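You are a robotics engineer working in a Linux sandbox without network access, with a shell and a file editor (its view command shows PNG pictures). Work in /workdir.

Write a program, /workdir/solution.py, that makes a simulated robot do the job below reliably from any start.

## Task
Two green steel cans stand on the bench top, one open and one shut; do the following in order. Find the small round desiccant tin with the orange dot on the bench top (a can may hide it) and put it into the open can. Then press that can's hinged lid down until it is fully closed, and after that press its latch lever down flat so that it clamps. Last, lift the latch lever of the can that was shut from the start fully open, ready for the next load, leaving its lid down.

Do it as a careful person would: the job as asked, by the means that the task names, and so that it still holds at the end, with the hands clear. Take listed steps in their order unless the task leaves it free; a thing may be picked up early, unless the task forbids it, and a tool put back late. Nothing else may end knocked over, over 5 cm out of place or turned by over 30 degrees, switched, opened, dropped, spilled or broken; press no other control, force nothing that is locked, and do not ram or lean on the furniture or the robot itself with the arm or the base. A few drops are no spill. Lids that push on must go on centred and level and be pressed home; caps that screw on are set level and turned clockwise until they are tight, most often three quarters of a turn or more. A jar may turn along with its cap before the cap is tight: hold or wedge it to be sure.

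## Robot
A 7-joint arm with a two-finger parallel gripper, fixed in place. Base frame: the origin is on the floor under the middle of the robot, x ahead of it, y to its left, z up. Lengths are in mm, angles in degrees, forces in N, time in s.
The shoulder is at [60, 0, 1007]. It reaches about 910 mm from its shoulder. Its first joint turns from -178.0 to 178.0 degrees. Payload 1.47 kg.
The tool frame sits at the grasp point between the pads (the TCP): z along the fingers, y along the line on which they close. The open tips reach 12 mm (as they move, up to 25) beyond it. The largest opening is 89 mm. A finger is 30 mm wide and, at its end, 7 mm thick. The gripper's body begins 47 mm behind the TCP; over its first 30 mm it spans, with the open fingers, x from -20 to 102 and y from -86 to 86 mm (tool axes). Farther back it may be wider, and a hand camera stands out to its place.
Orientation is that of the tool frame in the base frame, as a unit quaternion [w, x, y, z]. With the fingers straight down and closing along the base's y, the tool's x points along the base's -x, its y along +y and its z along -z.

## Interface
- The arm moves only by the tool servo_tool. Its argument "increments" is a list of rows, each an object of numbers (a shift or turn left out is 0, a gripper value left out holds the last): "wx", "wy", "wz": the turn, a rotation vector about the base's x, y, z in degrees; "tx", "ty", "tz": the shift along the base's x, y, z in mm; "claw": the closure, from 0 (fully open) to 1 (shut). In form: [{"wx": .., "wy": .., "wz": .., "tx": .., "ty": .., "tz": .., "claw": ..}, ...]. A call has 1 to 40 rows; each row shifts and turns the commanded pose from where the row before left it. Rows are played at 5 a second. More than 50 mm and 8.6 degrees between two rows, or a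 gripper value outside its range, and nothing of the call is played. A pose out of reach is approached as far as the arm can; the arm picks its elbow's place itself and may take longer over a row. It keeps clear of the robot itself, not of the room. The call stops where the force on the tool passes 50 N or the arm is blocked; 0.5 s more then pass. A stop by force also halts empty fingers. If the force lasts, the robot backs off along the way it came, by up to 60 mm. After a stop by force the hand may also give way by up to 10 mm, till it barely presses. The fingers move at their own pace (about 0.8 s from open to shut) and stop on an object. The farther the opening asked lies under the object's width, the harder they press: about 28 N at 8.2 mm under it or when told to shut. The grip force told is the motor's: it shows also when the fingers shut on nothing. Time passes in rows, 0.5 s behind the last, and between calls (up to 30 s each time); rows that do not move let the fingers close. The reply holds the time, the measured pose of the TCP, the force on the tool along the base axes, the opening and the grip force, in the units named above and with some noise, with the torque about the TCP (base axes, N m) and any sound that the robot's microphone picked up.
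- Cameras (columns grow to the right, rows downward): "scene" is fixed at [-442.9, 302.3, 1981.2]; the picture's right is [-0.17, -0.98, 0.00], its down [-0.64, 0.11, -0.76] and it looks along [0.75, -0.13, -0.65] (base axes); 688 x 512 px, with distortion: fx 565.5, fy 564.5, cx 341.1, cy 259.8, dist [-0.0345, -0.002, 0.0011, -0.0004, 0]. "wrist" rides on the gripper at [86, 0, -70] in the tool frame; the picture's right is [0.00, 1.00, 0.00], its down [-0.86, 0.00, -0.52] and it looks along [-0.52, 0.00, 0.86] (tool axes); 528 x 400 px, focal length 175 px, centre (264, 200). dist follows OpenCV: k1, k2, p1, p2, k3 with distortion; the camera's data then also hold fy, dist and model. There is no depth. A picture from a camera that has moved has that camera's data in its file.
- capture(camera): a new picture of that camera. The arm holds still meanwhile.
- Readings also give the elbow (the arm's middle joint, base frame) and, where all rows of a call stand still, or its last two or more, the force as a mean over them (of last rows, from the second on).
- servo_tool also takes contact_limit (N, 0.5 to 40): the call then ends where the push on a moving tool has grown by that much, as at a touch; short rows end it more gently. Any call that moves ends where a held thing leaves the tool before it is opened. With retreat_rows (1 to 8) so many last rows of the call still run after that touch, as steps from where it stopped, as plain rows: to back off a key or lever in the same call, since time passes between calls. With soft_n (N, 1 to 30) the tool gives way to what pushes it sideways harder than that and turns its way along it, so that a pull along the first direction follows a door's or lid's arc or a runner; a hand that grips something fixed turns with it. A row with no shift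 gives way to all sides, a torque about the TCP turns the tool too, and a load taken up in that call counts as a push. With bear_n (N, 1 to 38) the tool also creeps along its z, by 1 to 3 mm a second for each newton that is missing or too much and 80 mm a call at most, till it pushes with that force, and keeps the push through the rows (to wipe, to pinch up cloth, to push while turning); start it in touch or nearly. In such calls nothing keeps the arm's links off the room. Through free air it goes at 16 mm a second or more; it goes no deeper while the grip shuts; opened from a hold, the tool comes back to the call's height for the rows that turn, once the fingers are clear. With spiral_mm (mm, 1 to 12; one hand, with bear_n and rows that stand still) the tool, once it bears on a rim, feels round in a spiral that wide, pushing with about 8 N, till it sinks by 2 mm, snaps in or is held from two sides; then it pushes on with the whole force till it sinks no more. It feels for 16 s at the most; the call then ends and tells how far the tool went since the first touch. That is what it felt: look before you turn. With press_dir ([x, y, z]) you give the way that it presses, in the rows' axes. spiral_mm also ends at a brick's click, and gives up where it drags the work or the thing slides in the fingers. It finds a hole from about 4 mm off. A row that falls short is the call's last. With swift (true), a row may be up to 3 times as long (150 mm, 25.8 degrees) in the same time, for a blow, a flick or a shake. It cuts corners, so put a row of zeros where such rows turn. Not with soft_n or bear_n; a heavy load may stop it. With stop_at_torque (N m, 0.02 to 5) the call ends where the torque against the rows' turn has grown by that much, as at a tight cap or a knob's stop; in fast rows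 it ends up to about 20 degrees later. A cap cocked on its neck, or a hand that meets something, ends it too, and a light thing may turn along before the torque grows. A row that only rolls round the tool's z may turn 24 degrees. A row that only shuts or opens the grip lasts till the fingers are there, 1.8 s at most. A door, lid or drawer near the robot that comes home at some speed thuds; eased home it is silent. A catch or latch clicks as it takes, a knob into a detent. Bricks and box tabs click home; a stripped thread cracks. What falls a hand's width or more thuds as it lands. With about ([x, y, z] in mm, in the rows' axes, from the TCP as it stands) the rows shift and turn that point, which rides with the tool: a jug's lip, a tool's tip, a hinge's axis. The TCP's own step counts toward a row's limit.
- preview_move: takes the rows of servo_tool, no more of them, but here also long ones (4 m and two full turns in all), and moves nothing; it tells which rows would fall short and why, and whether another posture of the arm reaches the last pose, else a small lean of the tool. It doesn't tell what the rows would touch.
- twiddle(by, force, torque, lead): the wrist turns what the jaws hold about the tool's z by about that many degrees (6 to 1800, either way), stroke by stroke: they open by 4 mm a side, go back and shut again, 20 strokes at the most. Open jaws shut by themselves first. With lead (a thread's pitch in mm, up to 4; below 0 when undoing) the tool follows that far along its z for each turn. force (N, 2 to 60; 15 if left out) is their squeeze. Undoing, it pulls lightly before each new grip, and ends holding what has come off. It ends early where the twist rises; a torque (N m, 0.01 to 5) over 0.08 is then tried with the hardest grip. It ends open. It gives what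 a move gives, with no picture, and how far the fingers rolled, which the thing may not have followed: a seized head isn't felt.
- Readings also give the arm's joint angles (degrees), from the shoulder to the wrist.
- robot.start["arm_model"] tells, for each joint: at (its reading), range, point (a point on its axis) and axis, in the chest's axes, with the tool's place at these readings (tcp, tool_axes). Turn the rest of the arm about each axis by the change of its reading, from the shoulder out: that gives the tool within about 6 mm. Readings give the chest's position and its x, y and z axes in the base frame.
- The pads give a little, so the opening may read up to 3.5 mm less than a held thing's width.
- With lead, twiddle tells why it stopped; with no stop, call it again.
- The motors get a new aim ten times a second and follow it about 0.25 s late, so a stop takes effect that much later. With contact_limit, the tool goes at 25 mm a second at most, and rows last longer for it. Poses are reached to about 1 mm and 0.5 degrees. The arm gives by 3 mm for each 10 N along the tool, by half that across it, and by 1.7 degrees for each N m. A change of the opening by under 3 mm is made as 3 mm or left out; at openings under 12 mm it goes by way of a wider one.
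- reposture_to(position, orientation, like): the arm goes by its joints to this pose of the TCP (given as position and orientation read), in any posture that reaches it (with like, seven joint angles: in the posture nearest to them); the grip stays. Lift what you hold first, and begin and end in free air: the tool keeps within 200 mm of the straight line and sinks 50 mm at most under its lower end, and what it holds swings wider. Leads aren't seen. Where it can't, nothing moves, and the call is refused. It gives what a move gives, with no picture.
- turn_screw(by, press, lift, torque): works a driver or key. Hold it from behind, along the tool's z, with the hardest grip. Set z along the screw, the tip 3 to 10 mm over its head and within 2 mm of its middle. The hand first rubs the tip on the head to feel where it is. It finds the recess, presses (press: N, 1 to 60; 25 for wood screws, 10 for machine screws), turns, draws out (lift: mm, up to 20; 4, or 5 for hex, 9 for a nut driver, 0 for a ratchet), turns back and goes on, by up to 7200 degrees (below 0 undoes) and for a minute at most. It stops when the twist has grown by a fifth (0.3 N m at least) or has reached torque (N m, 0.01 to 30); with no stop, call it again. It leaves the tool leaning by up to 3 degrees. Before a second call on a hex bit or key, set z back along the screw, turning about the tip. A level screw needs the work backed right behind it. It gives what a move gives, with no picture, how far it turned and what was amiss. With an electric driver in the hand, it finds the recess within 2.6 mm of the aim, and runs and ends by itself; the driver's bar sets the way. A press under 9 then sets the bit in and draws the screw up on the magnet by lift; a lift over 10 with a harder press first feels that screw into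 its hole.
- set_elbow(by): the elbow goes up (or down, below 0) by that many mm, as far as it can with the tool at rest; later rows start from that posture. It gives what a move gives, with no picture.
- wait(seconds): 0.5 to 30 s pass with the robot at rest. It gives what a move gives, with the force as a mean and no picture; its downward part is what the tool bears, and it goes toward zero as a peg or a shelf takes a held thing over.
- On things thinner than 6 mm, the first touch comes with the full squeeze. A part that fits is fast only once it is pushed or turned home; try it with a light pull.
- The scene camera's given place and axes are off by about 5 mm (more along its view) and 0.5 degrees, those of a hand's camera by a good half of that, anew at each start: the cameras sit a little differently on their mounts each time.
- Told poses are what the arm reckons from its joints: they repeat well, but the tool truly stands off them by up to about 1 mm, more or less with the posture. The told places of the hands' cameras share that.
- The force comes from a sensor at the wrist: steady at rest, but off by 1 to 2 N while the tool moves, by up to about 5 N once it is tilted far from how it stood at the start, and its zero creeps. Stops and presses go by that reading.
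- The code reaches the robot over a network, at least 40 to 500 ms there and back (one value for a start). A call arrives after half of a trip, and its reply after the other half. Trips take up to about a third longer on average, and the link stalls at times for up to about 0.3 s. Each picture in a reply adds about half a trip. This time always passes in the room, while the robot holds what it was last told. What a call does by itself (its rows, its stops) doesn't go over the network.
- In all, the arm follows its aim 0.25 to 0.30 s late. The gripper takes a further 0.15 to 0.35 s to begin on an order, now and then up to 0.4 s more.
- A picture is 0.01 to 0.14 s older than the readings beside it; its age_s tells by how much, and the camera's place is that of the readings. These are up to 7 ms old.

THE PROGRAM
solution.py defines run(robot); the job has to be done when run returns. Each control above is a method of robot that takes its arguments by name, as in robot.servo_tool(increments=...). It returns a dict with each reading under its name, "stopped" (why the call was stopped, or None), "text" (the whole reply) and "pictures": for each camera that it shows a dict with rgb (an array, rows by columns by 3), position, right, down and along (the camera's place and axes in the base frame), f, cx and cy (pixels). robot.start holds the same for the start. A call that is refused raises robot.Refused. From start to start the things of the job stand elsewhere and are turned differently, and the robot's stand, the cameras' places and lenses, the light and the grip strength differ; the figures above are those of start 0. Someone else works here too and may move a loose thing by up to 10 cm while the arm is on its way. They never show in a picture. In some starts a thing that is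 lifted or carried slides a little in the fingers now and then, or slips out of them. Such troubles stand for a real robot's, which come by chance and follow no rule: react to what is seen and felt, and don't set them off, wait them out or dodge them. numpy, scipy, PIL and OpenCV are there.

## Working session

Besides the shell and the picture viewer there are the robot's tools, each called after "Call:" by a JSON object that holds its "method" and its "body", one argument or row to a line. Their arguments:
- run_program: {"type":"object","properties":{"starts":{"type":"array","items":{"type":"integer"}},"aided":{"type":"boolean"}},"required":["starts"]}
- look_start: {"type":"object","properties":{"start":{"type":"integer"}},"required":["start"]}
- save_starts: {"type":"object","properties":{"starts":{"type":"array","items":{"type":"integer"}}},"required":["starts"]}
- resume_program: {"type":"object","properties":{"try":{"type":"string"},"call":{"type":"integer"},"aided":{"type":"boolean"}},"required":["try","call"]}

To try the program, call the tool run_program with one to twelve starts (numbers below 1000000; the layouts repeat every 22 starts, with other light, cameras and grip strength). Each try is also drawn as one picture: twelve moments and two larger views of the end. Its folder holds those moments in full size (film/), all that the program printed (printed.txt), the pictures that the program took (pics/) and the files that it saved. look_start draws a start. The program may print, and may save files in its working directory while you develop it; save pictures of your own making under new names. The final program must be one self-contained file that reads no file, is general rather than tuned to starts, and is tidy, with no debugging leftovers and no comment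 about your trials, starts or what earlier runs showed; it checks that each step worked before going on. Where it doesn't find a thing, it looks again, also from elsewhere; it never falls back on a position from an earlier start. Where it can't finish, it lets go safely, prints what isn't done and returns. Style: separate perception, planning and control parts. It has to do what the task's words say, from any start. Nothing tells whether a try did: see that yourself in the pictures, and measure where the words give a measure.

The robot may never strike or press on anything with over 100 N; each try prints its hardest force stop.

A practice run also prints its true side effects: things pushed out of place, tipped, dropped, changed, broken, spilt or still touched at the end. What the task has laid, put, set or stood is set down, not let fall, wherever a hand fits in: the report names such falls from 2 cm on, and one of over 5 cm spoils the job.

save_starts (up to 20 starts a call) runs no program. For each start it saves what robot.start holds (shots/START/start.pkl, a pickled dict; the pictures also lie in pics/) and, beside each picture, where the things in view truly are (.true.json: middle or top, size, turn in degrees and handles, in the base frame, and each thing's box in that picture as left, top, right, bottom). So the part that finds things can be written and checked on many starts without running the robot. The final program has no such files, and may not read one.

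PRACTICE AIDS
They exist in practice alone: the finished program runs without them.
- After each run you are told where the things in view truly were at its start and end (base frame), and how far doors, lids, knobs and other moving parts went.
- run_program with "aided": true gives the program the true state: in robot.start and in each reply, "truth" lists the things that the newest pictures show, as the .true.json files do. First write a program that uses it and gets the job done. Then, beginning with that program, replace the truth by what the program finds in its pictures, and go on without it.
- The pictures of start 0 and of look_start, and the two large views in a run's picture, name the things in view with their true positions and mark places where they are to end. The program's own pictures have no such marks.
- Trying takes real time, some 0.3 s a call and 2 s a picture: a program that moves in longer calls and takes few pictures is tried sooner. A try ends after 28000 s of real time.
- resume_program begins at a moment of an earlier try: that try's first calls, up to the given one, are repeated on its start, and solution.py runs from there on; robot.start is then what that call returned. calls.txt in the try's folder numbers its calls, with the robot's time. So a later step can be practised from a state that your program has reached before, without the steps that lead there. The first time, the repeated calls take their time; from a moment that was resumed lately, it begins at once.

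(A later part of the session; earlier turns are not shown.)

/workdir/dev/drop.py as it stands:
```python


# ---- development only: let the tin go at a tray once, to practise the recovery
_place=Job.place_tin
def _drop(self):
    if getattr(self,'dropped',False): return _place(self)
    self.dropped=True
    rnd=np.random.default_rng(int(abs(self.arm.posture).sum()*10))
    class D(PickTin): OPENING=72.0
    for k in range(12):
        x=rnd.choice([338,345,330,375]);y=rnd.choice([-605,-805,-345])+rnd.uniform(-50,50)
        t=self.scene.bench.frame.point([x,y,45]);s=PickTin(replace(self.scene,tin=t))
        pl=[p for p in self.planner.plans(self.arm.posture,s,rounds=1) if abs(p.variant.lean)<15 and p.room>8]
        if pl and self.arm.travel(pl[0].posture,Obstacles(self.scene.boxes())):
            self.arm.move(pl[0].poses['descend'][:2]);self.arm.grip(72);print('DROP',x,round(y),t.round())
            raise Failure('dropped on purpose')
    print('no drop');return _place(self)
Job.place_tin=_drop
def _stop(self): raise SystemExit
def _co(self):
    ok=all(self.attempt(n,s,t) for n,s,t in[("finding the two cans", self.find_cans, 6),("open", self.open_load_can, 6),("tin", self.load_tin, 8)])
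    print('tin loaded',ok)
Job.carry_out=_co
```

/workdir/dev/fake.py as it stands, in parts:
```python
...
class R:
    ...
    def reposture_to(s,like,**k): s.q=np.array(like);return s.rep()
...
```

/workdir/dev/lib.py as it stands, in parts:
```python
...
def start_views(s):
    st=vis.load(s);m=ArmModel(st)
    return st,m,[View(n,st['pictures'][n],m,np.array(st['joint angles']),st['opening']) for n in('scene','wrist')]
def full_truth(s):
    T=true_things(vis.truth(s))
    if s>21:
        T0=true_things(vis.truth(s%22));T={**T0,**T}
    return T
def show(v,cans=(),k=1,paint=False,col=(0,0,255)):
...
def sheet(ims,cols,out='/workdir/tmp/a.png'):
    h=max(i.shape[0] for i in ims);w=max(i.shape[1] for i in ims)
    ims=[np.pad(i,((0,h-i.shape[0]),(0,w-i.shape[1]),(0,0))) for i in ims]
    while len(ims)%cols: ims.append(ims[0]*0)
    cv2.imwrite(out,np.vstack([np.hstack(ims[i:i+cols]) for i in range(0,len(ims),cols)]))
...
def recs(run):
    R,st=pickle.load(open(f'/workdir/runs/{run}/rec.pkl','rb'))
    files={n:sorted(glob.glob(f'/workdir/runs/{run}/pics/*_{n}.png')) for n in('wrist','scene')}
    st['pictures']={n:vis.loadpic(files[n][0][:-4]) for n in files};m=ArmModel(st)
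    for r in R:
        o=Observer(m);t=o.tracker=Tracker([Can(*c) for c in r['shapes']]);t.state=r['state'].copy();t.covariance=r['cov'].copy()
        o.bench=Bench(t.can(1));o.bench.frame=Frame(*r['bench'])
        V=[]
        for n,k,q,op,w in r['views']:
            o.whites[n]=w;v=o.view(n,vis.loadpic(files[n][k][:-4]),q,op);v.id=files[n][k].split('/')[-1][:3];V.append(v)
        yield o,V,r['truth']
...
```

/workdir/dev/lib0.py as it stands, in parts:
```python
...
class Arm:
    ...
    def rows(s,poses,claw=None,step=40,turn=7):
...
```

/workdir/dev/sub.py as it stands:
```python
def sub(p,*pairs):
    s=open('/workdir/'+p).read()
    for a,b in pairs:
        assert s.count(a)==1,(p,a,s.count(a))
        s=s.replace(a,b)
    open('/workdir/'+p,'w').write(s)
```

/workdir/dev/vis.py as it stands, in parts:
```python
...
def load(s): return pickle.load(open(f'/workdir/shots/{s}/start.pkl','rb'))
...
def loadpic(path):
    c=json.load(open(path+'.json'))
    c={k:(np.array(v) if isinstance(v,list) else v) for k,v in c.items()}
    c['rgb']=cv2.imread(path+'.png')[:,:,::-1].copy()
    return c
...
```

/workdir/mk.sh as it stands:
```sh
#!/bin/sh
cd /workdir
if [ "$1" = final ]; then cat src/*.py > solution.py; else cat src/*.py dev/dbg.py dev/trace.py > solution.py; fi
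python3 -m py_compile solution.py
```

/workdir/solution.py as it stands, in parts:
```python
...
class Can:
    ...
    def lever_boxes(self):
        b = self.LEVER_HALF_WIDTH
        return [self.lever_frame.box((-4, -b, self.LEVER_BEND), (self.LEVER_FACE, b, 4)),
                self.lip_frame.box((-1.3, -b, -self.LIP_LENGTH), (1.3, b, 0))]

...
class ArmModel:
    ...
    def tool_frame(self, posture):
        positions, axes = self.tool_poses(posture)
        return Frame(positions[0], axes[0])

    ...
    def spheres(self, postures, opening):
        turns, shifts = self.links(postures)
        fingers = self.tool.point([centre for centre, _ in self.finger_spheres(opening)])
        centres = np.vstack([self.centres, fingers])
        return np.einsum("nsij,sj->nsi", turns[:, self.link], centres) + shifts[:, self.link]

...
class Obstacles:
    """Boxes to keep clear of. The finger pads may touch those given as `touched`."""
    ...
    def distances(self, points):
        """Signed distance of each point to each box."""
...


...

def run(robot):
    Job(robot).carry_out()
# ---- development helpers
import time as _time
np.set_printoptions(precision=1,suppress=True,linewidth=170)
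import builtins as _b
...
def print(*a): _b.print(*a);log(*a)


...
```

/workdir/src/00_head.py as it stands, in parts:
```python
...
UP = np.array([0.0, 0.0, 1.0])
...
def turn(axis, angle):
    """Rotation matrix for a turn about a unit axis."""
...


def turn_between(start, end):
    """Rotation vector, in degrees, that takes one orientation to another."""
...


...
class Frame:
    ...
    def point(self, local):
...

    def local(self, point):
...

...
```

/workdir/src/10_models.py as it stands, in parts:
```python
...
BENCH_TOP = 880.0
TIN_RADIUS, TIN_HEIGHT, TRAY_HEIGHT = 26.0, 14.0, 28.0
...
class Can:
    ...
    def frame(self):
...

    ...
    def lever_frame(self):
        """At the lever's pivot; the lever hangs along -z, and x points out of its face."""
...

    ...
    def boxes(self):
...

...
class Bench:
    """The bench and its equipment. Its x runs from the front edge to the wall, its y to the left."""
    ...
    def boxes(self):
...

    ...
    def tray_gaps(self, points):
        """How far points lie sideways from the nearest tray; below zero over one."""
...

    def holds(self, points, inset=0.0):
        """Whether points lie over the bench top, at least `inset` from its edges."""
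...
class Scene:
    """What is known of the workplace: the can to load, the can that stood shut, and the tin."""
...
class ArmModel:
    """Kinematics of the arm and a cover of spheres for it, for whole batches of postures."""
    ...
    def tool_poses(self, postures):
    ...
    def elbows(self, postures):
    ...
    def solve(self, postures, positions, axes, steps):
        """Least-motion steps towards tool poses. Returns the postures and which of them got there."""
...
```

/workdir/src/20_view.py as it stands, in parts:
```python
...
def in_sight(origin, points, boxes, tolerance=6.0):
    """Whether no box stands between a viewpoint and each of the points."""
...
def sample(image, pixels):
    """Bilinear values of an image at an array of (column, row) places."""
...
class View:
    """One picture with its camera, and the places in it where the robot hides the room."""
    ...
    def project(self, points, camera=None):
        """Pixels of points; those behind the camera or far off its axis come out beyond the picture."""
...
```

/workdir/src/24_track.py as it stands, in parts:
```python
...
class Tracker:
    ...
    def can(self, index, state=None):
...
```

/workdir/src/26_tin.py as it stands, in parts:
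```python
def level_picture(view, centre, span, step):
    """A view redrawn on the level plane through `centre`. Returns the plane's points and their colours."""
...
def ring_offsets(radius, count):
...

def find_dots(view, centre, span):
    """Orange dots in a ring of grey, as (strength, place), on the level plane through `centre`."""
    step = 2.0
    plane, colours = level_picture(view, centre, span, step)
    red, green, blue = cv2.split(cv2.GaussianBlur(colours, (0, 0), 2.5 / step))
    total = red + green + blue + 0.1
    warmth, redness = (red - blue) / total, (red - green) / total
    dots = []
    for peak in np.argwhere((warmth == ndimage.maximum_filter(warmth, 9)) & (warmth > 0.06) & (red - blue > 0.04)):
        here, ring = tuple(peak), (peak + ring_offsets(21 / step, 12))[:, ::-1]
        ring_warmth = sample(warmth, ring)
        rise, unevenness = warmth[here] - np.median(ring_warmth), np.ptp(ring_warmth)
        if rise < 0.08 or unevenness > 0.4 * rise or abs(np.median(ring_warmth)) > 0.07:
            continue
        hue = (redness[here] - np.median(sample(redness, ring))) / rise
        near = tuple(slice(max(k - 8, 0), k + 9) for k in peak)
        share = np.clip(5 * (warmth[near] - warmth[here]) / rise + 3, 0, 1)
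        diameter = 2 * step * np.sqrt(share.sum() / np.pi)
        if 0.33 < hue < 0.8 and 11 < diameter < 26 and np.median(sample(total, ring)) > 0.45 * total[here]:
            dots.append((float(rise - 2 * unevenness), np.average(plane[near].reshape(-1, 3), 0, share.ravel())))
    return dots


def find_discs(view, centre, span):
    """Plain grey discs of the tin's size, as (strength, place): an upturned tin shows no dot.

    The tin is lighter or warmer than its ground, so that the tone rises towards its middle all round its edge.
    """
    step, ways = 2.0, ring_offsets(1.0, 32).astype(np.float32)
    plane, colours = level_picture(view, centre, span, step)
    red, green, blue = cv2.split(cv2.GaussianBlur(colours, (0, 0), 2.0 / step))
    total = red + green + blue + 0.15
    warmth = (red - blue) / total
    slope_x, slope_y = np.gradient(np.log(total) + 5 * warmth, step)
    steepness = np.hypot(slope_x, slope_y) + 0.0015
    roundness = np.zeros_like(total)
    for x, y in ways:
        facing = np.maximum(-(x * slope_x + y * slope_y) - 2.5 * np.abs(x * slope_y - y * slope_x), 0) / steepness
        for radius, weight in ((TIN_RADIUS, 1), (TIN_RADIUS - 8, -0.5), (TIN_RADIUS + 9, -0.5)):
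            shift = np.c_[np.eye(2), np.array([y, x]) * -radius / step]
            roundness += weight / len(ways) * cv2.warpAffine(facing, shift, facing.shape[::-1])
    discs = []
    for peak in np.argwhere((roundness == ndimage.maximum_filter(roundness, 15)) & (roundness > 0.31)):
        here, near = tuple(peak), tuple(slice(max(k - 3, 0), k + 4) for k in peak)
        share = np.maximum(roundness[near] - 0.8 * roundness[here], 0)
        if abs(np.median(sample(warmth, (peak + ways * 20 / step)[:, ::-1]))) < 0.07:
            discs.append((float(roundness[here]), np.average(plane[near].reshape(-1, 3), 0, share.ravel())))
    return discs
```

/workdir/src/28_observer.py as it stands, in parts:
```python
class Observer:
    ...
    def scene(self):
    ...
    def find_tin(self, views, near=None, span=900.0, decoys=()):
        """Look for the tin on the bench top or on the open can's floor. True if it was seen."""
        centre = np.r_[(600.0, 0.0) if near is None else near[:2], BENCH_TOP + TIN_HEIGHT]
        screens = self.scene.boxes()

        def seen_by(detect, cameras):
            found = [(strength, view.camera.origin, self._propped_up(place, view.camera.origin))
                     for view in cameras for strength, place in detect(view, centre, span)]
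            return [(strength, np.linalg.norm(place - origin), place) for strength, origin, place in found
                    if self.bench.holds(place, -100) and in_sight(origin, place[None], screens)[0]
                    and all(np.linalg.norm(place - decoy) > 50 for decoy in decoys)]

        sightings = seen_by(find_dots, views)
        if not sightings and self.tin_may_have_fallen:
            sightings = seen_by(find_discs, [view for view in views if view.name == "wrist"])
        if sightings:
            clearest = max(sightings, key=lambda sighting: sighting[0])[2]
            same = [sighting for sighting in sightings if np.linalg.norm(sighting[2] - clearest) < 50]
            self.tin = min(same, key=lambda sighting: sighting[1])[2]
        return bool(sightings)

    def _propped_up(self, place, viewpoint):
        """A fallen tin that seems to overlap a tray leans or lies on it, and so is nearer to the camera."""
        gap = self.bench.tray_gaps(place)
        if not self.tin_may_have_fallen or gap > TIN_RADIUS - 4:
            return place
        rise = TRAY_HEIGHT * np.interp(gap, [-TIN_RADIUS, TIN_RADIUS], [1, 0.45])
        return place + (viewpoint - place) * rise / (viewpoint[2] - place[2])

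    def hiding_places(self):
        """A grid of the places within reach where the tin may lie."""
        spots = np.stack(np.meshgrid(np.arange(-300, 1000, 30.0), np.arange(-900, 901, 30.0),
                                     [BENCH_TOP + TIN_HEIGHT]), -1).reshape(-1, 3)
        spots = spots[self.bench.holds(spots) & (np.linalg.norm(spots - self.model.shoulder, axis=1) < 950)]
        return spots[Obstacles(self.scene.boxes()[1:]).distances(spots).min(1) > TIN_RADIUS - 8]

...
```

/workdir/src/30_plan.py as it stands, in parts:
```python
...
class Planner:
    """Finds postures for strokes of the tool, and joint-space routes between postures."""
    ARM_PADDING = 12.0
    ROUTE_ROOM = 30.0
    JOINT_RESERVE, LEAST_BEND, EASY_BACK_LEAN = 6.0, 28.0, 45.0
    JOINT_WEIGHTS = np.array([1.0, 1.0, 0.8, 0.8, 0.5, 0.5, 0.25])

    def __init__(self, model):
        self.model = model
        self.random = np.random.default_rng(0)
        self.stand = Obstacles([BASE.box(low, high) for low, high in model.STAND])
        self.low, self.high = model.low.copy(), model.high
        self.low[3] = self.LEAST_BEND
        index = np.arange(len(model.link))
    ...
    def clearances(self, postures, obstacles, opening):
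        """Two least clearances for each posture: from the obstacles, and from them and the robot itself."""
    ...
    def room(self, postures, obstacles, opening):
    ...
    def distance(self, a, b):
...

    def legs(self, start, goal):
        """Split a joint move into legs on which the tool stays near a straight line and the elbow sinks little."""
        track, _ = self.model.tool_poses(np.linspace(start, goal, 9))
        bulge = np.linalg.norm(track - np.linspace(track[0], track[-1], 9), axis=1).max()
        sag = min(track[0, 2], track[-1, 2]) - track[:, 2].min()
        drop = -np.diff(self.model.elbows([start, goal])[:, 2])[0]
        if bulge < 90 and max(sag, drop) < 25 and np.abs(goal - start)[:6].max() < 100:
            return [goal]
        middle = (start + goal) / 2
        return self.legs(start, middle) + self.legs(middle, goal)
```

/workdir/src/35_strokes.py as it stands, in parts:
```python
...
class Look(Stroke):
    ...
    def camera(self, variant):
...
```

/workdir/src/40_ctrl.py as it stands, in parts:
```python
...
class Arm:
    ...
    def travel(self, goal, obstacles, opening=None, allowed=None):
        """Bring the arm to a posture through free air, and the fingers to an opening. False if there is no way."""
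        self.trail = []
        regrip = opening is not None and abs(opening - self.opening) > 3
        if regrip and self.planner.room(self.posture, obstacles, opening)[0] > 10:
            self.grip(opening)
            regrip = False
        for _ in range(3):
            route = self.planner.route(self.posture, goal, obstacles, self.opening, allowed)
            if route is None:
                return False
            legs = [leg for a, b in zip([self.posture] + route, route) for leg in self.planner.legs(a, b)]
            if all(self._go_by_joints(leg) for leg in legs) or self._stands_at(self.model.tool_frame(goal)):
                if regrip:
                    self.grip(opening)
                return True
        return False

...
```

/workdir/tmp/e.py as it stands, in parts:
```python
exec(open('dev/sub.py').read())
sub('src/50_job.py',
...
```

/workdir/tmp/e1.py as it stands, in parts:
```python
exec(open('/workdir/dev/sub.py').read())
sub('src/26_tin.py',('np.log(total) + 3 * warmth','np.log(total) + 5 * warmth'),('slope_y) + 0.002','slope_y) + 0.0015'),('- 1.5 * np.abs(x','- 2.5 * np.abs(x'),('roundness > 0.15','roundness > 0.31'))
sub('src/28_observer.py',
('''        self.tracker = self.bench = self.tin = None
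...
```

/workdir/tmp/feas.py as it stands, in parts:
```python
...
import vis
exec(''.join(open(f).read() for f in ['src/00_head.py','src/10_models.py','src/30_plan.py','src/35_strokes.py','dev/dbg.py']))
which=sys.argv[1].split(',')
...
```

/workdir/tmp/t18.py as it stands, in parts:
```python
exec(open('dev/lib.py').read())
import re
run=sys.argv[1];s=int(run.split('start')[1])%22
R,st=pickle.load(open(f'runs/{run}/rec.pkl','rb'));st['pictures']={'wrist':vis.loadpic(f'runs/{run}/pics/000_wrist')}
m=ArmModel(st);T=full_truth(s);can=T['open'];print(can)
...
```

```bash
cd /workdir && cat > tmp/t19.py <<'E'
exec(open('dev/lib.py').read())
run='043_start1000';T=full_truth(10);can=T['open']
R,st=pickle.load(open(f'runs/{run}/rec.pkl','rb'));st['pictures']={'wrist':vis.loadpic(f'runs/{run}/pics/000_wrist')};m=ArmModel(st)
ims=[]
for f in sorted(glob.glob(f'runs/{run}/pics/*_scene.png')):
    v=View('scene',vis.loadpic(f[:-4]),m,np.array(st['joint angles']),88)
    u=v.project(can.lever_frame.point([[0,0,-40]]))[0].astype(int)
    im=cv2.imread(f)[u[1]-35:u[1]+35,u[0]-35:u[0]+35]
    im=cv2.resize((255*(im/255.)**.6).astype(np.uint8),None,fx=5,fy=5,interpolation=cv2.INTER_CUBIC)
    cv2.putText(im,f[-13:-10],(5,20),0,.7,(0,255,255),2);ims.append(im)
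sheet(ims,5)
E
python3 tmp/t19.py
```

```text
(no output)
```

View /workdir/tmp/a.png

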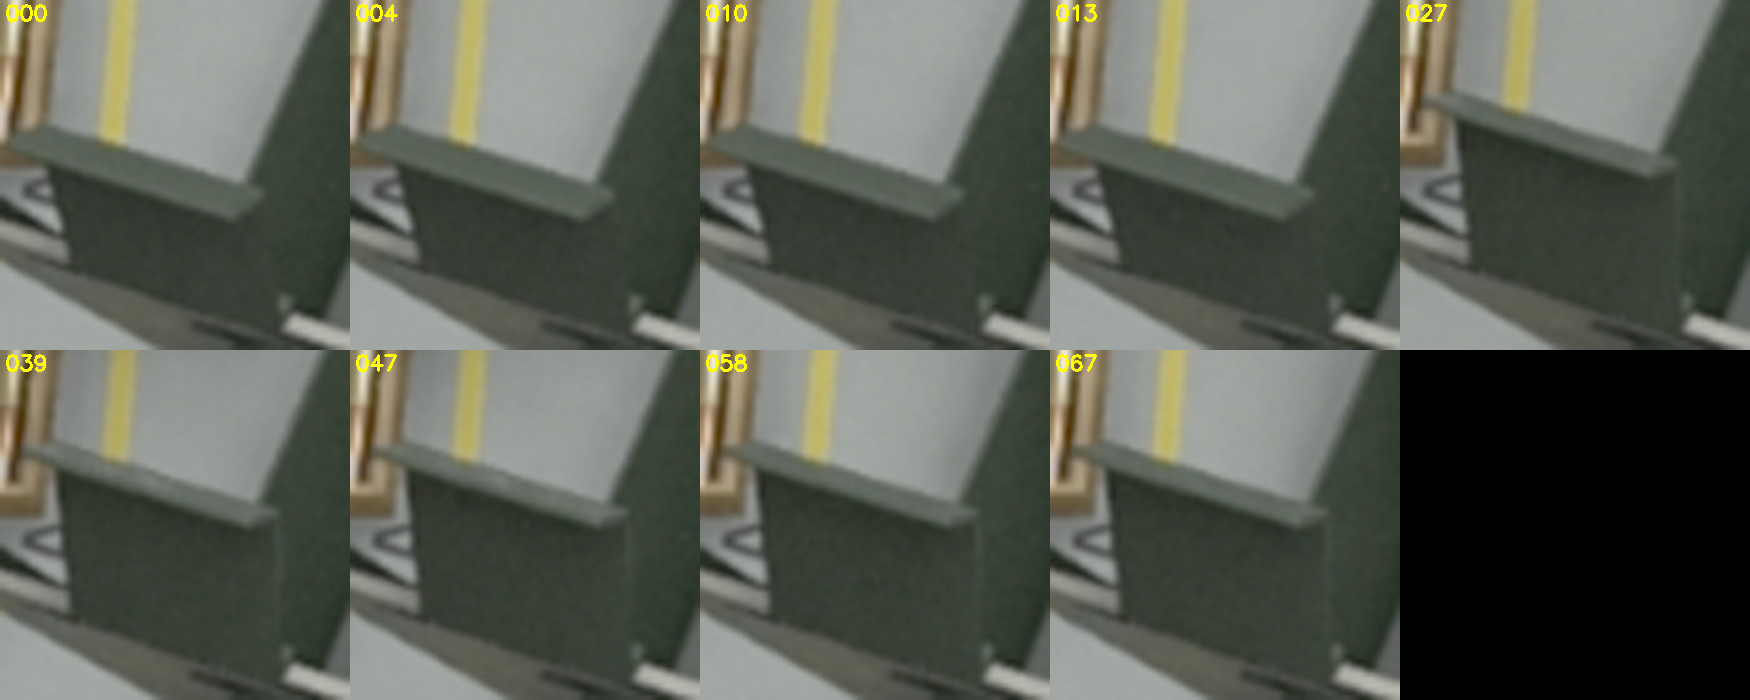

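```bash
cd /workdir && cp solution.py tmp/drop_build.py && cat > tmp/t20.py <<'E'
exec(open('dev/lib.py').read())
run='043_start1000';T=full_truth(10);can=T['open']
R,st=pickle.load(open(f'runs/{run}/rec.pkl','rb'));st['pictures']={'wrist':vis.loadpic(f'runs/{run}/pics/000_wrist')};m=ArmModel(st)
a=np.array([102, 12, -52, 79, -34, 92, 62.]);b=np.array([106, 2, -96, 49, -20, 42, -82.])
n=int(sys.argv[1]);rows=[]
for q in np.linspace(a,b,n+1)[1:]:
    p=m.tool_frame(q);x,y,z,w=Rotation.from_matrix(p.axes).as_quat().tolist()
    rows.append(dict(position=p.origin.round(1).tolist(),orientation=[w,x,y,z],like=q.tolist()))
open('solution.py','w').write(f'''def run(robot):
    print(robot.start["time"],robot.start["joint angles"])
    for k in {rows!r}:
        r=robot.reposture_to(**k);print(r["time"],r["joint angles"],r["stopped"],[l for l in r["text"].splitlines() if ":" not in l or "heard" in l])
''')
print(m.arm_spheres,m.HAND[46-m.arm_spheres])
O=Obstacles(can.lever_boxes());Q=np.linspace(a,b,41)
d=O.distances(m.spheres(Q,72)).min(2)-m.radii
print([(int(d[i].min()),int(d[i].argmin())) for i in range(10,34,2)])
E
python3 tmp/t20.py 1; sed -n 9,14p runs/043_start1000/calls.txt
```

```text
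37 ((-45, 0, -84), 21)
[(74, 52), (68, 52), (55, 51), (47, 51), (46, 52), (40, 46), (29, 46), (33, 46), (50, 46), (48, 55), (53, 55), (68, 55)]
9 22.7 s capture
10 23.1 s capture
11 27.5 s servo_tool
12 31.8 s reposture_to
13 33.1 s reposture_to
14 34.2 s reposture_to
```

Call:
{"method": "resume_program", "body": {
  "try": "043_start1000",
  "call": 11
}}

```text
start 1000: the program ran to its end; ended at 31 s after 1 calls; force stops 0; side effects: none; picture: runs/044_start1000/film.png
truly, at the start (base frame, mm): orange-dot desiccant tin middle [526.0, -494.0, 887.0], turned -110.0 degrees; waiting unmarked steel can top [465.0, -58.0, 883.0], turned 161.0 degrees; can lid middle [527.0, 122.0, 1209.0], turned to 103.0 degrees (shut 0.0, open 103.0); can latch middle [537.0, 152.0, 1401.0], turned to 70.0 degrees (shut 0.0, open 70.0); can latch middle [510.0, 200.0, 1022.0], turned to -0.0 degrees (shut 0.0, open 70.0); waiting unmarked steel can middle [464.0, -62.0, 971.0], turned 161.0 degrees; can lid middle [668.0, 200.0, 1066.0], turned to -0.0 degrees (shut 0.0, open 103.0)
truly, at the end (base frame, mm): waiting unmarked steel can top [465.0, -58.0, 883.0], turned 161.0 degrees; can lid middle [527.0, 122.0, 1209.0], turned to 103.0 degrees (shut 0.0, open 103.0); can latch middle [535.0, 146.0, 1401.0], turned to 61.9 degrees (shut 0.0, open 70.0); can latch middle [510.0, 200.0, 1022.0], turned to -0.0 degrees (shut 0.0, open 70.0)
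truly, parts that move: can lid turns from 0 (shut) to 103 (open) degrees: 103 at the start, 103 to 103 on the way, 103 at the end; can latch turns from 0 (shut) to 70 (open) degrees: 70 at the start, 61.9 to 70 on the way, 61.9 at the end; can latch turns from 0 (shut) to 70 (open) degrees: -0 at the start, -0 to -0 on the way, -0 at the end; can lid turns from 0 (shut) to 103 (open) degrees: -0 at the start, -0 to -0 on the way, -0 at the end; can lid turns from 0 (shut) to 103 (open) degrees: 103 at the start, 103 to 103 on the way, 103 at the end; bench scale tare button slides from 0 (shut) to 2 (open) mm: -0 at the start, -0 to -0 on the way, -0 at the end
27.5 [101.6, 12.1, -52.5, 78.7, -34.0, 92.0, 61.8]
31.2 [103.3, 2.6, -94.6, 48.9, -18.0, 41.9, -82.9] None []
```

```bash
cd /workdir && python3 tmp/t20.py 8 >/dev/null
```

```text
(no output)
```

Call:
{"method": "resume_program", "body": {
  "try": "043_start1000",
  "call": 11
}}

```text
start 1000: the program ran to its end; ended at 38 s after 8 calls; force stops 0; side effects: none; picture: runs/045_start1000/film.png
truly, at the start (base frame, mm): orange-dot desiccant tin middle [526.0, -494.0, 887.0], turned -110.0 degrees; waiting unmarked steel can top [465.0, -58.0, 883.0], turned 161.0 degrees; can lid middle [527.0, 122.0, 1209.0], turned to 103.0 degrees (shut 0.0, open 103.0); can latch middle [537.0, 152.0, 1401.0], turned to 70.0 degrees (shut 0.0, open 70.0); can latch middle [510.0, 200.0, 1022.0], turned to -0.0 degrees (shut 0.0, open 70.0); waiting unmarked steel can middle [464.0, -62.0, 971.0], turned 161.0 degrees; can lid middle [668.0, 200.0, 1066.0], turned to -0.0 degrees (shut 0.0, open 103.0)
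truly, at the end (base frame, mm): waiting unmarked steel can top [465.0, -58.0, 883.0], turned 161.0 degrees; can lid middle [527.0, 122.0, 1209.0], turned to 103.0 degrees (shut 0.0, open 103.0); can latch middle [537.0, 152.0, 1401.0], turned to 70.0 degrees (shut 0.0, open 70.0); can latch middle [510.0, 200.0, 1022.0], turned to -0.0 degrees (shut 0.0, open 70.0)
truly, parts that move: can lid turns from 0 (shut) to 103 (open) degrees: 103 at the start, 103 to 103 on the way, 103 at the end; can latch turns from 0 (shut) to 70 (open) degrees: 70 at the start, 70 to 70 on the way, 70 at the end; can latch turns from 0 (shut) to 70 (open) degrees: -0 at the start, -0 to -0 on the way, -0 at the end; can lid turns from 0 (shut) to 103 (open) degrees: -0 at the start, -0 to -0 on the way, -0 at the end; bench scale tare button slides from 0 (shut) to 2 (open) mm: -0 at the start, -0 to -0 on the way, -0 at the end; can lid turns from 0 (shut) to 103 (open) degrees: 103 at the start, 103 to 103 on the way, 103 at the end
27.5 [101.6, 12.1, -52.5, 78.7, -34.0, 92.0, 61.8]
28.8 [97.8, 9.8, -51.4, 75.0, -34.1, 86.5, 45.0] None []
30.1 [100.4, 8.6, -59.2, 71.6, -32.0, 79.8, 26.6] None []
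31.4 [100.3, 7.6, -64.5, 67.4, -29.7, 73.8, 8.4] None []
32.7 [100.7, 6.9, -70.4, 63.3, -27.2, 67.6, -10.2] None []
34.0 [96.6, 4.5, -69.5, 59.4, -27.9, 61.9, -27.0] None []
35.3 [102.1, 3.3, -80.1, 56.3, -26.1, 55.1, -44.9] None []
36.6 [96.0, 2.2, -78.9, 51.9, -24.0, 49.4, -63.3] None []
38.1 [100.1, 2.5, -91.1, 48.5, -18.3, 42.4, -82.9] None []
```

```bash
cd /workdir && cat > tmp/t21.py <<'E'
exec(open('dev/lib.py').read())
run='043_start1000';T=full_truth(10);can=T['open']
R,st=pickle.load(open(f'runs/{run}/rec.pkl','rb'));st['pictures']={'wrist':vis.loadpic(f'runs/{run}/pics/000_wrist')};m=ArmModel(st);P=Planner(m)
a=np.array([101.6, 12.1, -52.5, 78.7, -34.0, 92.0, 61.8]);b=np.array([103.3, 2.6, -94.6, 48.9, -18.0, 41.9, -82.9])
O=Obstacles(can.lever_boxes());Q=np.linspace(a,b,41)
def clear(Q):
    d=O.distances(m.spheres(Q,72)).min(2)-m.radii;i,j=np.unravel_index(d.argmin(),d.shape);return round(float(d.min())),i,j
tr,ax=m.tool_poses(Q);print('bulge',np.linalg.norm(tr-np.linspace(tr[0],tr[-1],41),axis=1).max(),'distance',P.distance(a,b),'joint',clear(Q))
sp=turn_between(ax[0],ax[-1]);A=np.array([turn(sp,k/40)@ax[0] for k in range(41)])
Q2,ok=m.solve(Q,np.linspace(tr[0],tr[-1],41),A,30);print('cartesian',ok.all(),clear(Q2))
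for lag in(-.2,-.1,.1,.2):
    Q3=Q.copy();Q3[:,6]=a[6]+(b[6]-a[6])*np.clip(np.linspace(0,1,41)+lag,0,1);print('j7 lead',lag,clear(Q3))
E
python3 tmp/t21.py; cat runs/044_start1000/calls.txt | tail -3; ls runs/044_start1000/film
```

```text
bulge 80.16079289637635 distance 61.61137171821449 joint (25, np.int64(22), np.int64(46))
cartesian True (-3, np.int64(18), np.int64(57))
j7 lead -0.2 (18, np.int64(18), np.int64(51))
j7 lead -0.1 (27, np.int64(23), np.int64(46))
j7 lead 0.1 (24, np.int64(21), np.int64(46))
j7 lead 0.2 (23, np.int64(27), np.int64(55))
10 23.1 s capture
11 27.5 s servo_tool
12 31.2 s reposture_to
00_0s.png
01_0s.png
02_7s.png
03_7s.png
04_12s.png
05_12s.png
06_23s.png
07_23s.png
08_31s.png
09_31s.png
10_31s.png
11_31s.png
```

```bash
cd /workdir && python3 - <<'E'
exec(open('dev/sub.py').read())
s=open('src/30_plan.py').read()
i=s.index('    def legs(self')
s=s[:i]+'''    def legs(self, start, goal, obstacles, opening):
        """Split a joint move into legs on which the tool and the elbow sink little.

        The robot may cut across the bow of a leg, so the bow has to be flat where there is little room.
        """
        postures = np.linspace(start, goal, 9)
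        track, axes = self.model.tool_poses(postures)
        halfway = turn(turn_between(axes[0], axes[-1]), 0.5) @ axes[0]
        bow = np.linalg.norm(track - np.linspace(track[0], track[-1], 9), axis=1).max()
        bow += self.HAND_SWING * np.linalg.norm(turn_between(halfway, axes[4]))
        flat = bow < np.clip(0.6 * self.clearances(postures, obstacles, opening)[:, 0].min(), 6, 90)
        sag = min(track[0, 2], track[-1, 2]) - track[:, 2].min()
        drop = -np.diff(self.model.elbows([start, goal])[:, 2])[0]
        if flat and max(sag, drop) < 25 and np.abs(goal - start)[:6].max() < 100:
            return [goal]
        return self.legs(start, postures[4], obstacles, opening) + self.legs(postures[4], goal, obstacles, opening)


'''
open('src/30_plan.py','w').write(s)
sub('src/30_plan.py',('''    ROUTE_ROOM = 30.0
''','''    ROUTE_ROOM = 30.0
    HAND_SWING = 2.0  # how far the hand's outer parts move for each degree that the tool turns
'''))
sub('src/40_ctrl.py',('''            legs = [leg for a, b in zip([self.posture] + route, route) for leg in self.planner.legs(a, b)]
''','''            legs = [leg for a, b in zip([self.posture] + route, route)
                    for leg in self.planner.legs(a, b, obstacles, self.opening)]
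'''))
sub('src/28_observer.py',
('''        def seen_by(detect, cameras):
            found = [(strength, view.camera.origin, self._propped_up(place, view.camera.origin))
                     for view in cameras for strength, place in detect(view, centre, span)]
''','''        def seen_by(detect, cameras, rise=0.0):
            found = [(strength, view.camera.origin, self._resting_place(place, view.camera.origin))
                     for view in cameras for strength, place in detect(view, centre + UP * rise, span)]
'''),
('''            sightings = seen_by(find_discs, [view for view in views if view.name == "wrist"])
''','''            close = [view for view in views if view.name == "wrist"]
            sightings = seen_by(find_dots, close, TRAY_HEIGHT) or seen_by(find_discs, close)
'''))
s=open('src/28_observer.py').read()
i=s.index('    def _propped_up');j=s.index('    def hiding_places')
s=s[:i]+'''    def _resting_place(self, place, viewpoint):
        """Where the tin's top is on a line of sight. A fallen tin that overlaps a tray leans or lies on it."""
        slant = (viewpoint - place) / (viewpoint[2] - place[2])
        flat = place + slant * (BENCH_TOP + TIN_HEIGHT - place[2])
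        gap = self.bench.tray_gaps(flat)
        if not self.tin_may_have_fallen or gap > TIN_RADIUS - 4:
            return flat
        return flat + slant * TRAY_HEIGHT * np.interp(gap, [-TIN_RADIUS, TIN_RADIUS], [1, 0.45])

'''+s[j:]
open('src/28_observer.py','w').write(s)
E
tail -5 src/30_plan.py | cat -A | cut -c1-60; head -3 src/35_strokes.py
cat > tmp/t22.py <<'E'
exec(open('dev/lib.py').read())
import re
for k,(o,V,_) in enumerate(recs('043_start1011')):
    if k<5 or k>22: continue
    o.tin_may_have_fallen=True;o.tin=None
    print(V[0].id,V[0].camera.origin.round(),o.find_tin(V[:1]),o.tin)
# legs
st,m,V=start_views(10);P=Planner(m);T=full_truth(10);sc=Scene(Bench(T['shut']),T['open'],T['shut']);O=Obstacles(sc.boxes())
for run in('043_start1000',):
    R,st=pickle.load(open(f'runs/{run}/rec.pkl','rb'));q0=np.array(st['joint angles']);n=[]
    for l in open(f'runs/{run}/trace.txt'):
        g=re.search(r'^#(\d+) (\w+).* op ([\d.-]+) [\d.-]+ q \[([^\]]*)\]',l)
        if g:
            q=np.array(list(map(float,g.group(4).split(','))))
            if g.group(2)=='repos': n.append((g.group(1),len(P.legs(q0,q,O,float(g.group(3))))))
            q0=q
    print(n)
E
python3 tmp/t22.py
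```

```text
        if flat and max(sag, drop) < 25 and np.abs(goal - st
            return [goal]$
        return self.legs(start, postures[4], obstacles, open
$
$
def tips_at(point, axes, opening):
    """Tool pose that brings the middle of the finger tips to a point."""
    return Frame(point - axes[:, 2] * ArmModel.tip_reach(opening), axes)
058 [ 503.  326. 1041.] False None
063 [ 353.  365. 1320.] False None
070 [ 506.  312. 1026.] False None
072 [ 506.  312. 1027.] False None
078 [ 343.  343. 1276.] False None
085 [ 567.  512. 1229.] True [626.7 339.2 912.4]
090 [ 502.  264. 1222.] True [627.1 347.5 920.2]
107 [ 802.  213. 1162.] True [617.3 353.  914.6]
114 [  35.  358. 1207.] False None
123 [ 345.  699. 1239.] True [634.3 334.8 914.2]
127 [ 524.  534. 1227.] True [628.7 339.6 914. ]
131 [ 576.  559. 1189.] False None
139 [ 709. -231. 1194.] False None
145 [ 235.  609. 1212.] False None
147 [ 235.  608. 1212.] False None
154 [ 507.  311. 1026.] False None
156 [ 506.  312. 1027.] False None
161 [ 390.  362. 1242.] False None
[('1', 2), ('4', 1), ('5', 2), ('6', 1), ('12', 4), ('13', 1), ('14', 1), ('15', 1), ('16', 1), ('17', 1), ('18', 2), ('19', 1), ('20', 1), ('27', 2), ('33', 2), ('34', 1), ('35', 1), ('36', 1), ('44', 1), ('45', 1)]
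```

```bash
cd /workdir && cat > tmp/t23.py <<'E'
exec(open('dev/lib.py').read())
ims=[]
for o,V,_ in recs('043_start1011'):
    v=V[0]
    if v.id in('058','070','154','090'):
        c=np.array([623,346,922.]);plane,col=level_picture(v,c,60,2.0)
        red,green,blue=cv2.split(cv2.GaussianBlur(col,(0,0),1.25));total=red+green+blue+.1;w=(red-blue)/total
        k=np.unravel_index(np.argmax(w[24:37,24:37]),(13,13));k=np.array(k)+24
        ring=(k+ring_offsets(10.5,12))[:,::-1];print(v.id,k,round(float(w[tuple(k)]),2),[round(float(x),2) for x in sample(w,ring)])
        im=cv2.resize(show(v),None,fx=1,fy=1);p=cv2.resize((np.clip(col*220,0,255)).astype(np.uint8)[:,:,::-1],(400,400),interpolation=cv2.INTER_CUBIC)
        ims.append(np.hstack([im,p]))
sheet(ims,2)
E
python3 tmp/t23.py
```

```text
058 [32 31] 0.35 [0.25, 0.16, 0.17, 0.17, 0.04, 0.01, -0.01, -0.01, -0.02, -0.01, 0.02, 0.1]
070 [33 31] 0.29 [0.15, 0.09, 0.07, 0.1, 0.06, 0.02, -0.0, -0.01, -0.02, 0.0, 0.05, 0.18]
090 [32 30] 0.34 [0.11, 0.16, 0.15, 0.08, 0.04, 0.02, 0.0, -0.02, -0.02, -0.01, 0.03, 0.07]
154 [32 31] 0.29 [0.18, 0.08, 0.06, 0.12, 0.06, 0.02, 0.0, -0.01, -0.01, -0.0, 0.03, 0.12]
```

View /workdir/tmp/a.png

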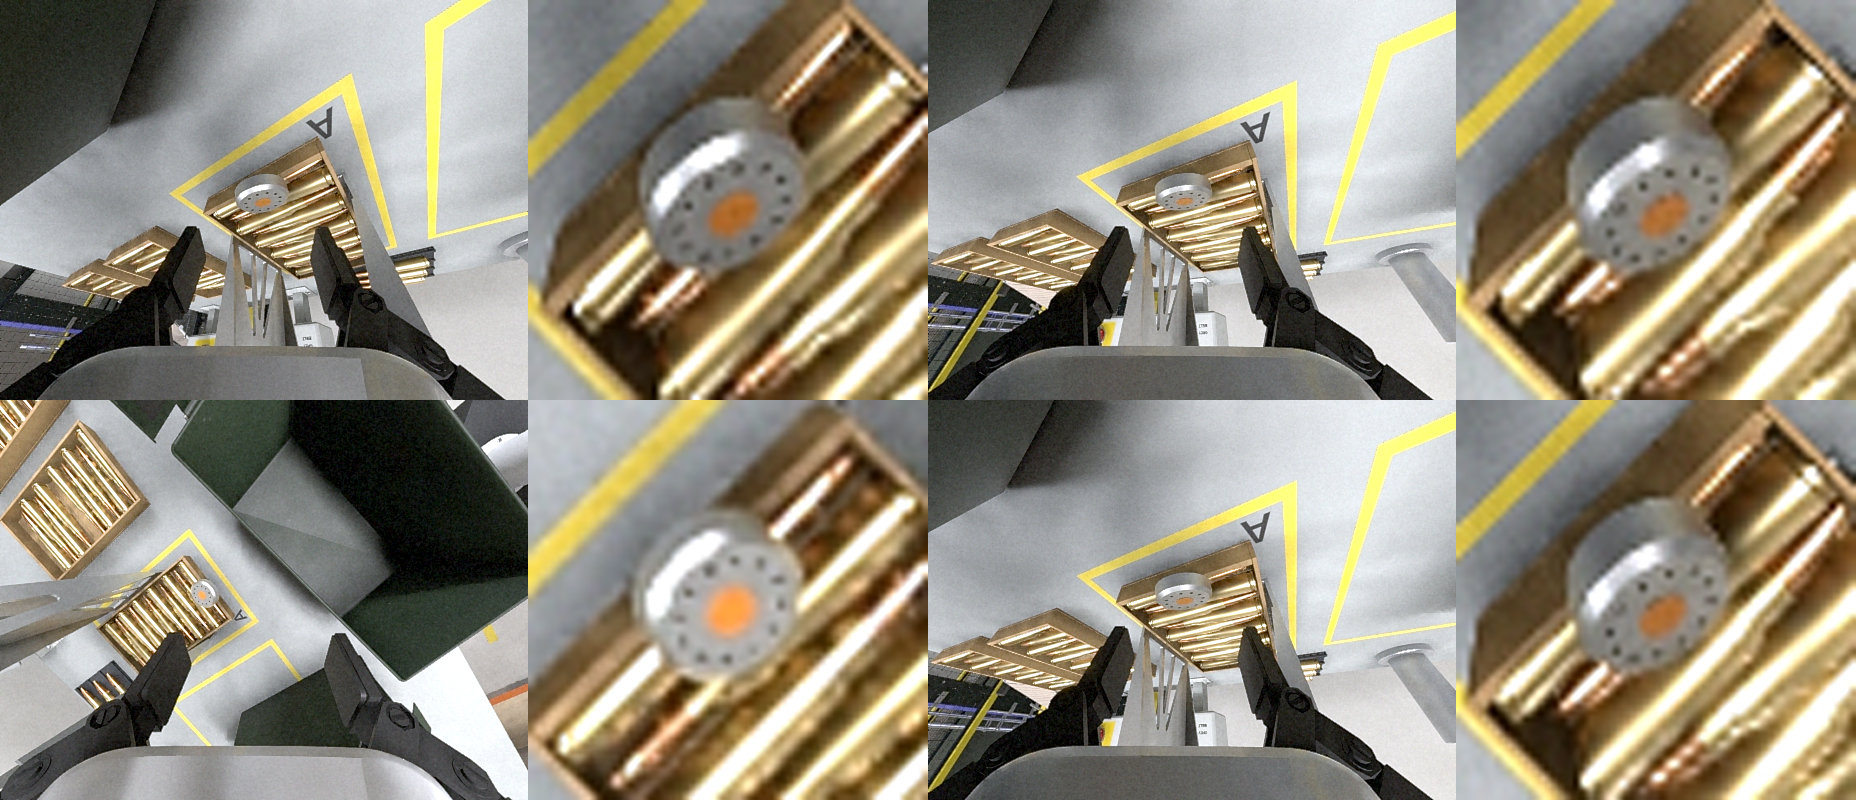

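```bash
cd /workdir && python3 - <<'E'
exec(open('dev/sub.py').read())
sub('src/26_tin.py',('def find_dots(view, centre, span):','def find_dots(view, centre, span, ring_radius=21.0):'),
('ring_offsets(21 / step, 12)','ring_offsets(ring_radius / step, 12)'),
('''def find_discs(view''','''def find_tilted_dots(view, centre, span):
    """The same for a tin that a tray props up: it lies higher, and shows less grey round its dot."""
    return find_dots(view, centre + UP * 0.8 * TRAY_HEIGHT, span, 14.0)


def find_discs(view'''))
sub('src/28_observer.py',('def seen_by(detect, cameras, rise=0.0):','def seen_by(detect, cameras):'),
('detect(view, centre + UP * rise, span)','detect(view, centre, span)'),
('seen_by(find_dots, close, TRAY_HEIGHT) or','seen_by(find_tilted_dots, close) or'))
E
cat > tmp/t22.py <<'E'
exec(open('dev/lib.py').read())
for k,(o,V,_) in enumerate(recs('043_start1011')):
    if k<5 or k>22: continue
    o.tin_may_have_fallen=True;o.tin=None
    print(V[0].id,V[0].camera.origin.round(),o.find_tin(V[:1]),o.tin)
n=bad=0
for run in sorted(glob.glob('runs/03[789]_*/rec.pkl'))[:24]:
    run=run.split('/')[1]
    for o,V,_ in recs(run):
        v=V[0];c=np.r_[600,0,BENCH_TOP+TIN_HEIGHT];n+=1
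        old=[p for _,p in find_dots(v,c,900)];o.tin_may_have_fallen=True
        for s,p in find_tilted_dots(v,c,900):
            r=o._resting_place(p,v.camera.origin)
            if all(np.linalg.norm(r-x)>40 for x in old) and o.bench.holds(r,-100) and in_sight(v.camera.origin,r[None],o.scene.boxes())[0]:
                bad+=1;print(run,v.id,round(s,2),r.round(),o.bench.frame.local(r).round())
print(n,bad)
E
time python3 tmp/t22.py
```

```text
058 [ 503.  326. 1041.] True [630.3 350.  922. ]
063 [ 353.  365. 1320.] True [628.2 346.7 919.6]
070 [ 506.  312. 1026.] True [628.  348.5 922. ]
072 [ 506.  312. 1027.] True [628.2 348.5 922. ]
078 [ 343.  343. 1276.] True [627.8 346.7 920.8]
085 [ 567.  512. 1229.] True [626.7 339.2 912.4]
090 [ 502.  264. 1222.] True [627.1 347.5 920.2]
107 [ 802.  213. 1162.] True [617.3 353.  914.6]
114 [  35.  358. 1207.] False None
123 [ 345.  699. 1239.] True [634.3 334.8 914.2]
127 [ 524.  534. 1227.] True [628.7 339.6 914. ]
131 [ 576.  559. 1189.] False None
139 [ 709. -231. 1194.] False None
145 [ 235.  609. 1212.] False None
147 [ 235.  608. 1212.] False None
154 [ 507.  311. 1026.] True [628.1 348.1 922. ]
156 [ 506.  312. 1027.] False None
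161 [ 390.  362. 1242.] True [628.3 346.6 920.1]
133 0
real	0m44.558s
user	0m41.300s
sys	0m5.647s
```

```bash
cd /workdir && sed -i 's/rnd.choice(\[338,345,330,375\])/rnd.choice([318,324,345,330,375])/' dev/drop.py && ./mk.sh && cat dev/drop.py >> solution.py && python3 -m py_compile solution.py
```

```text
(no output)
```

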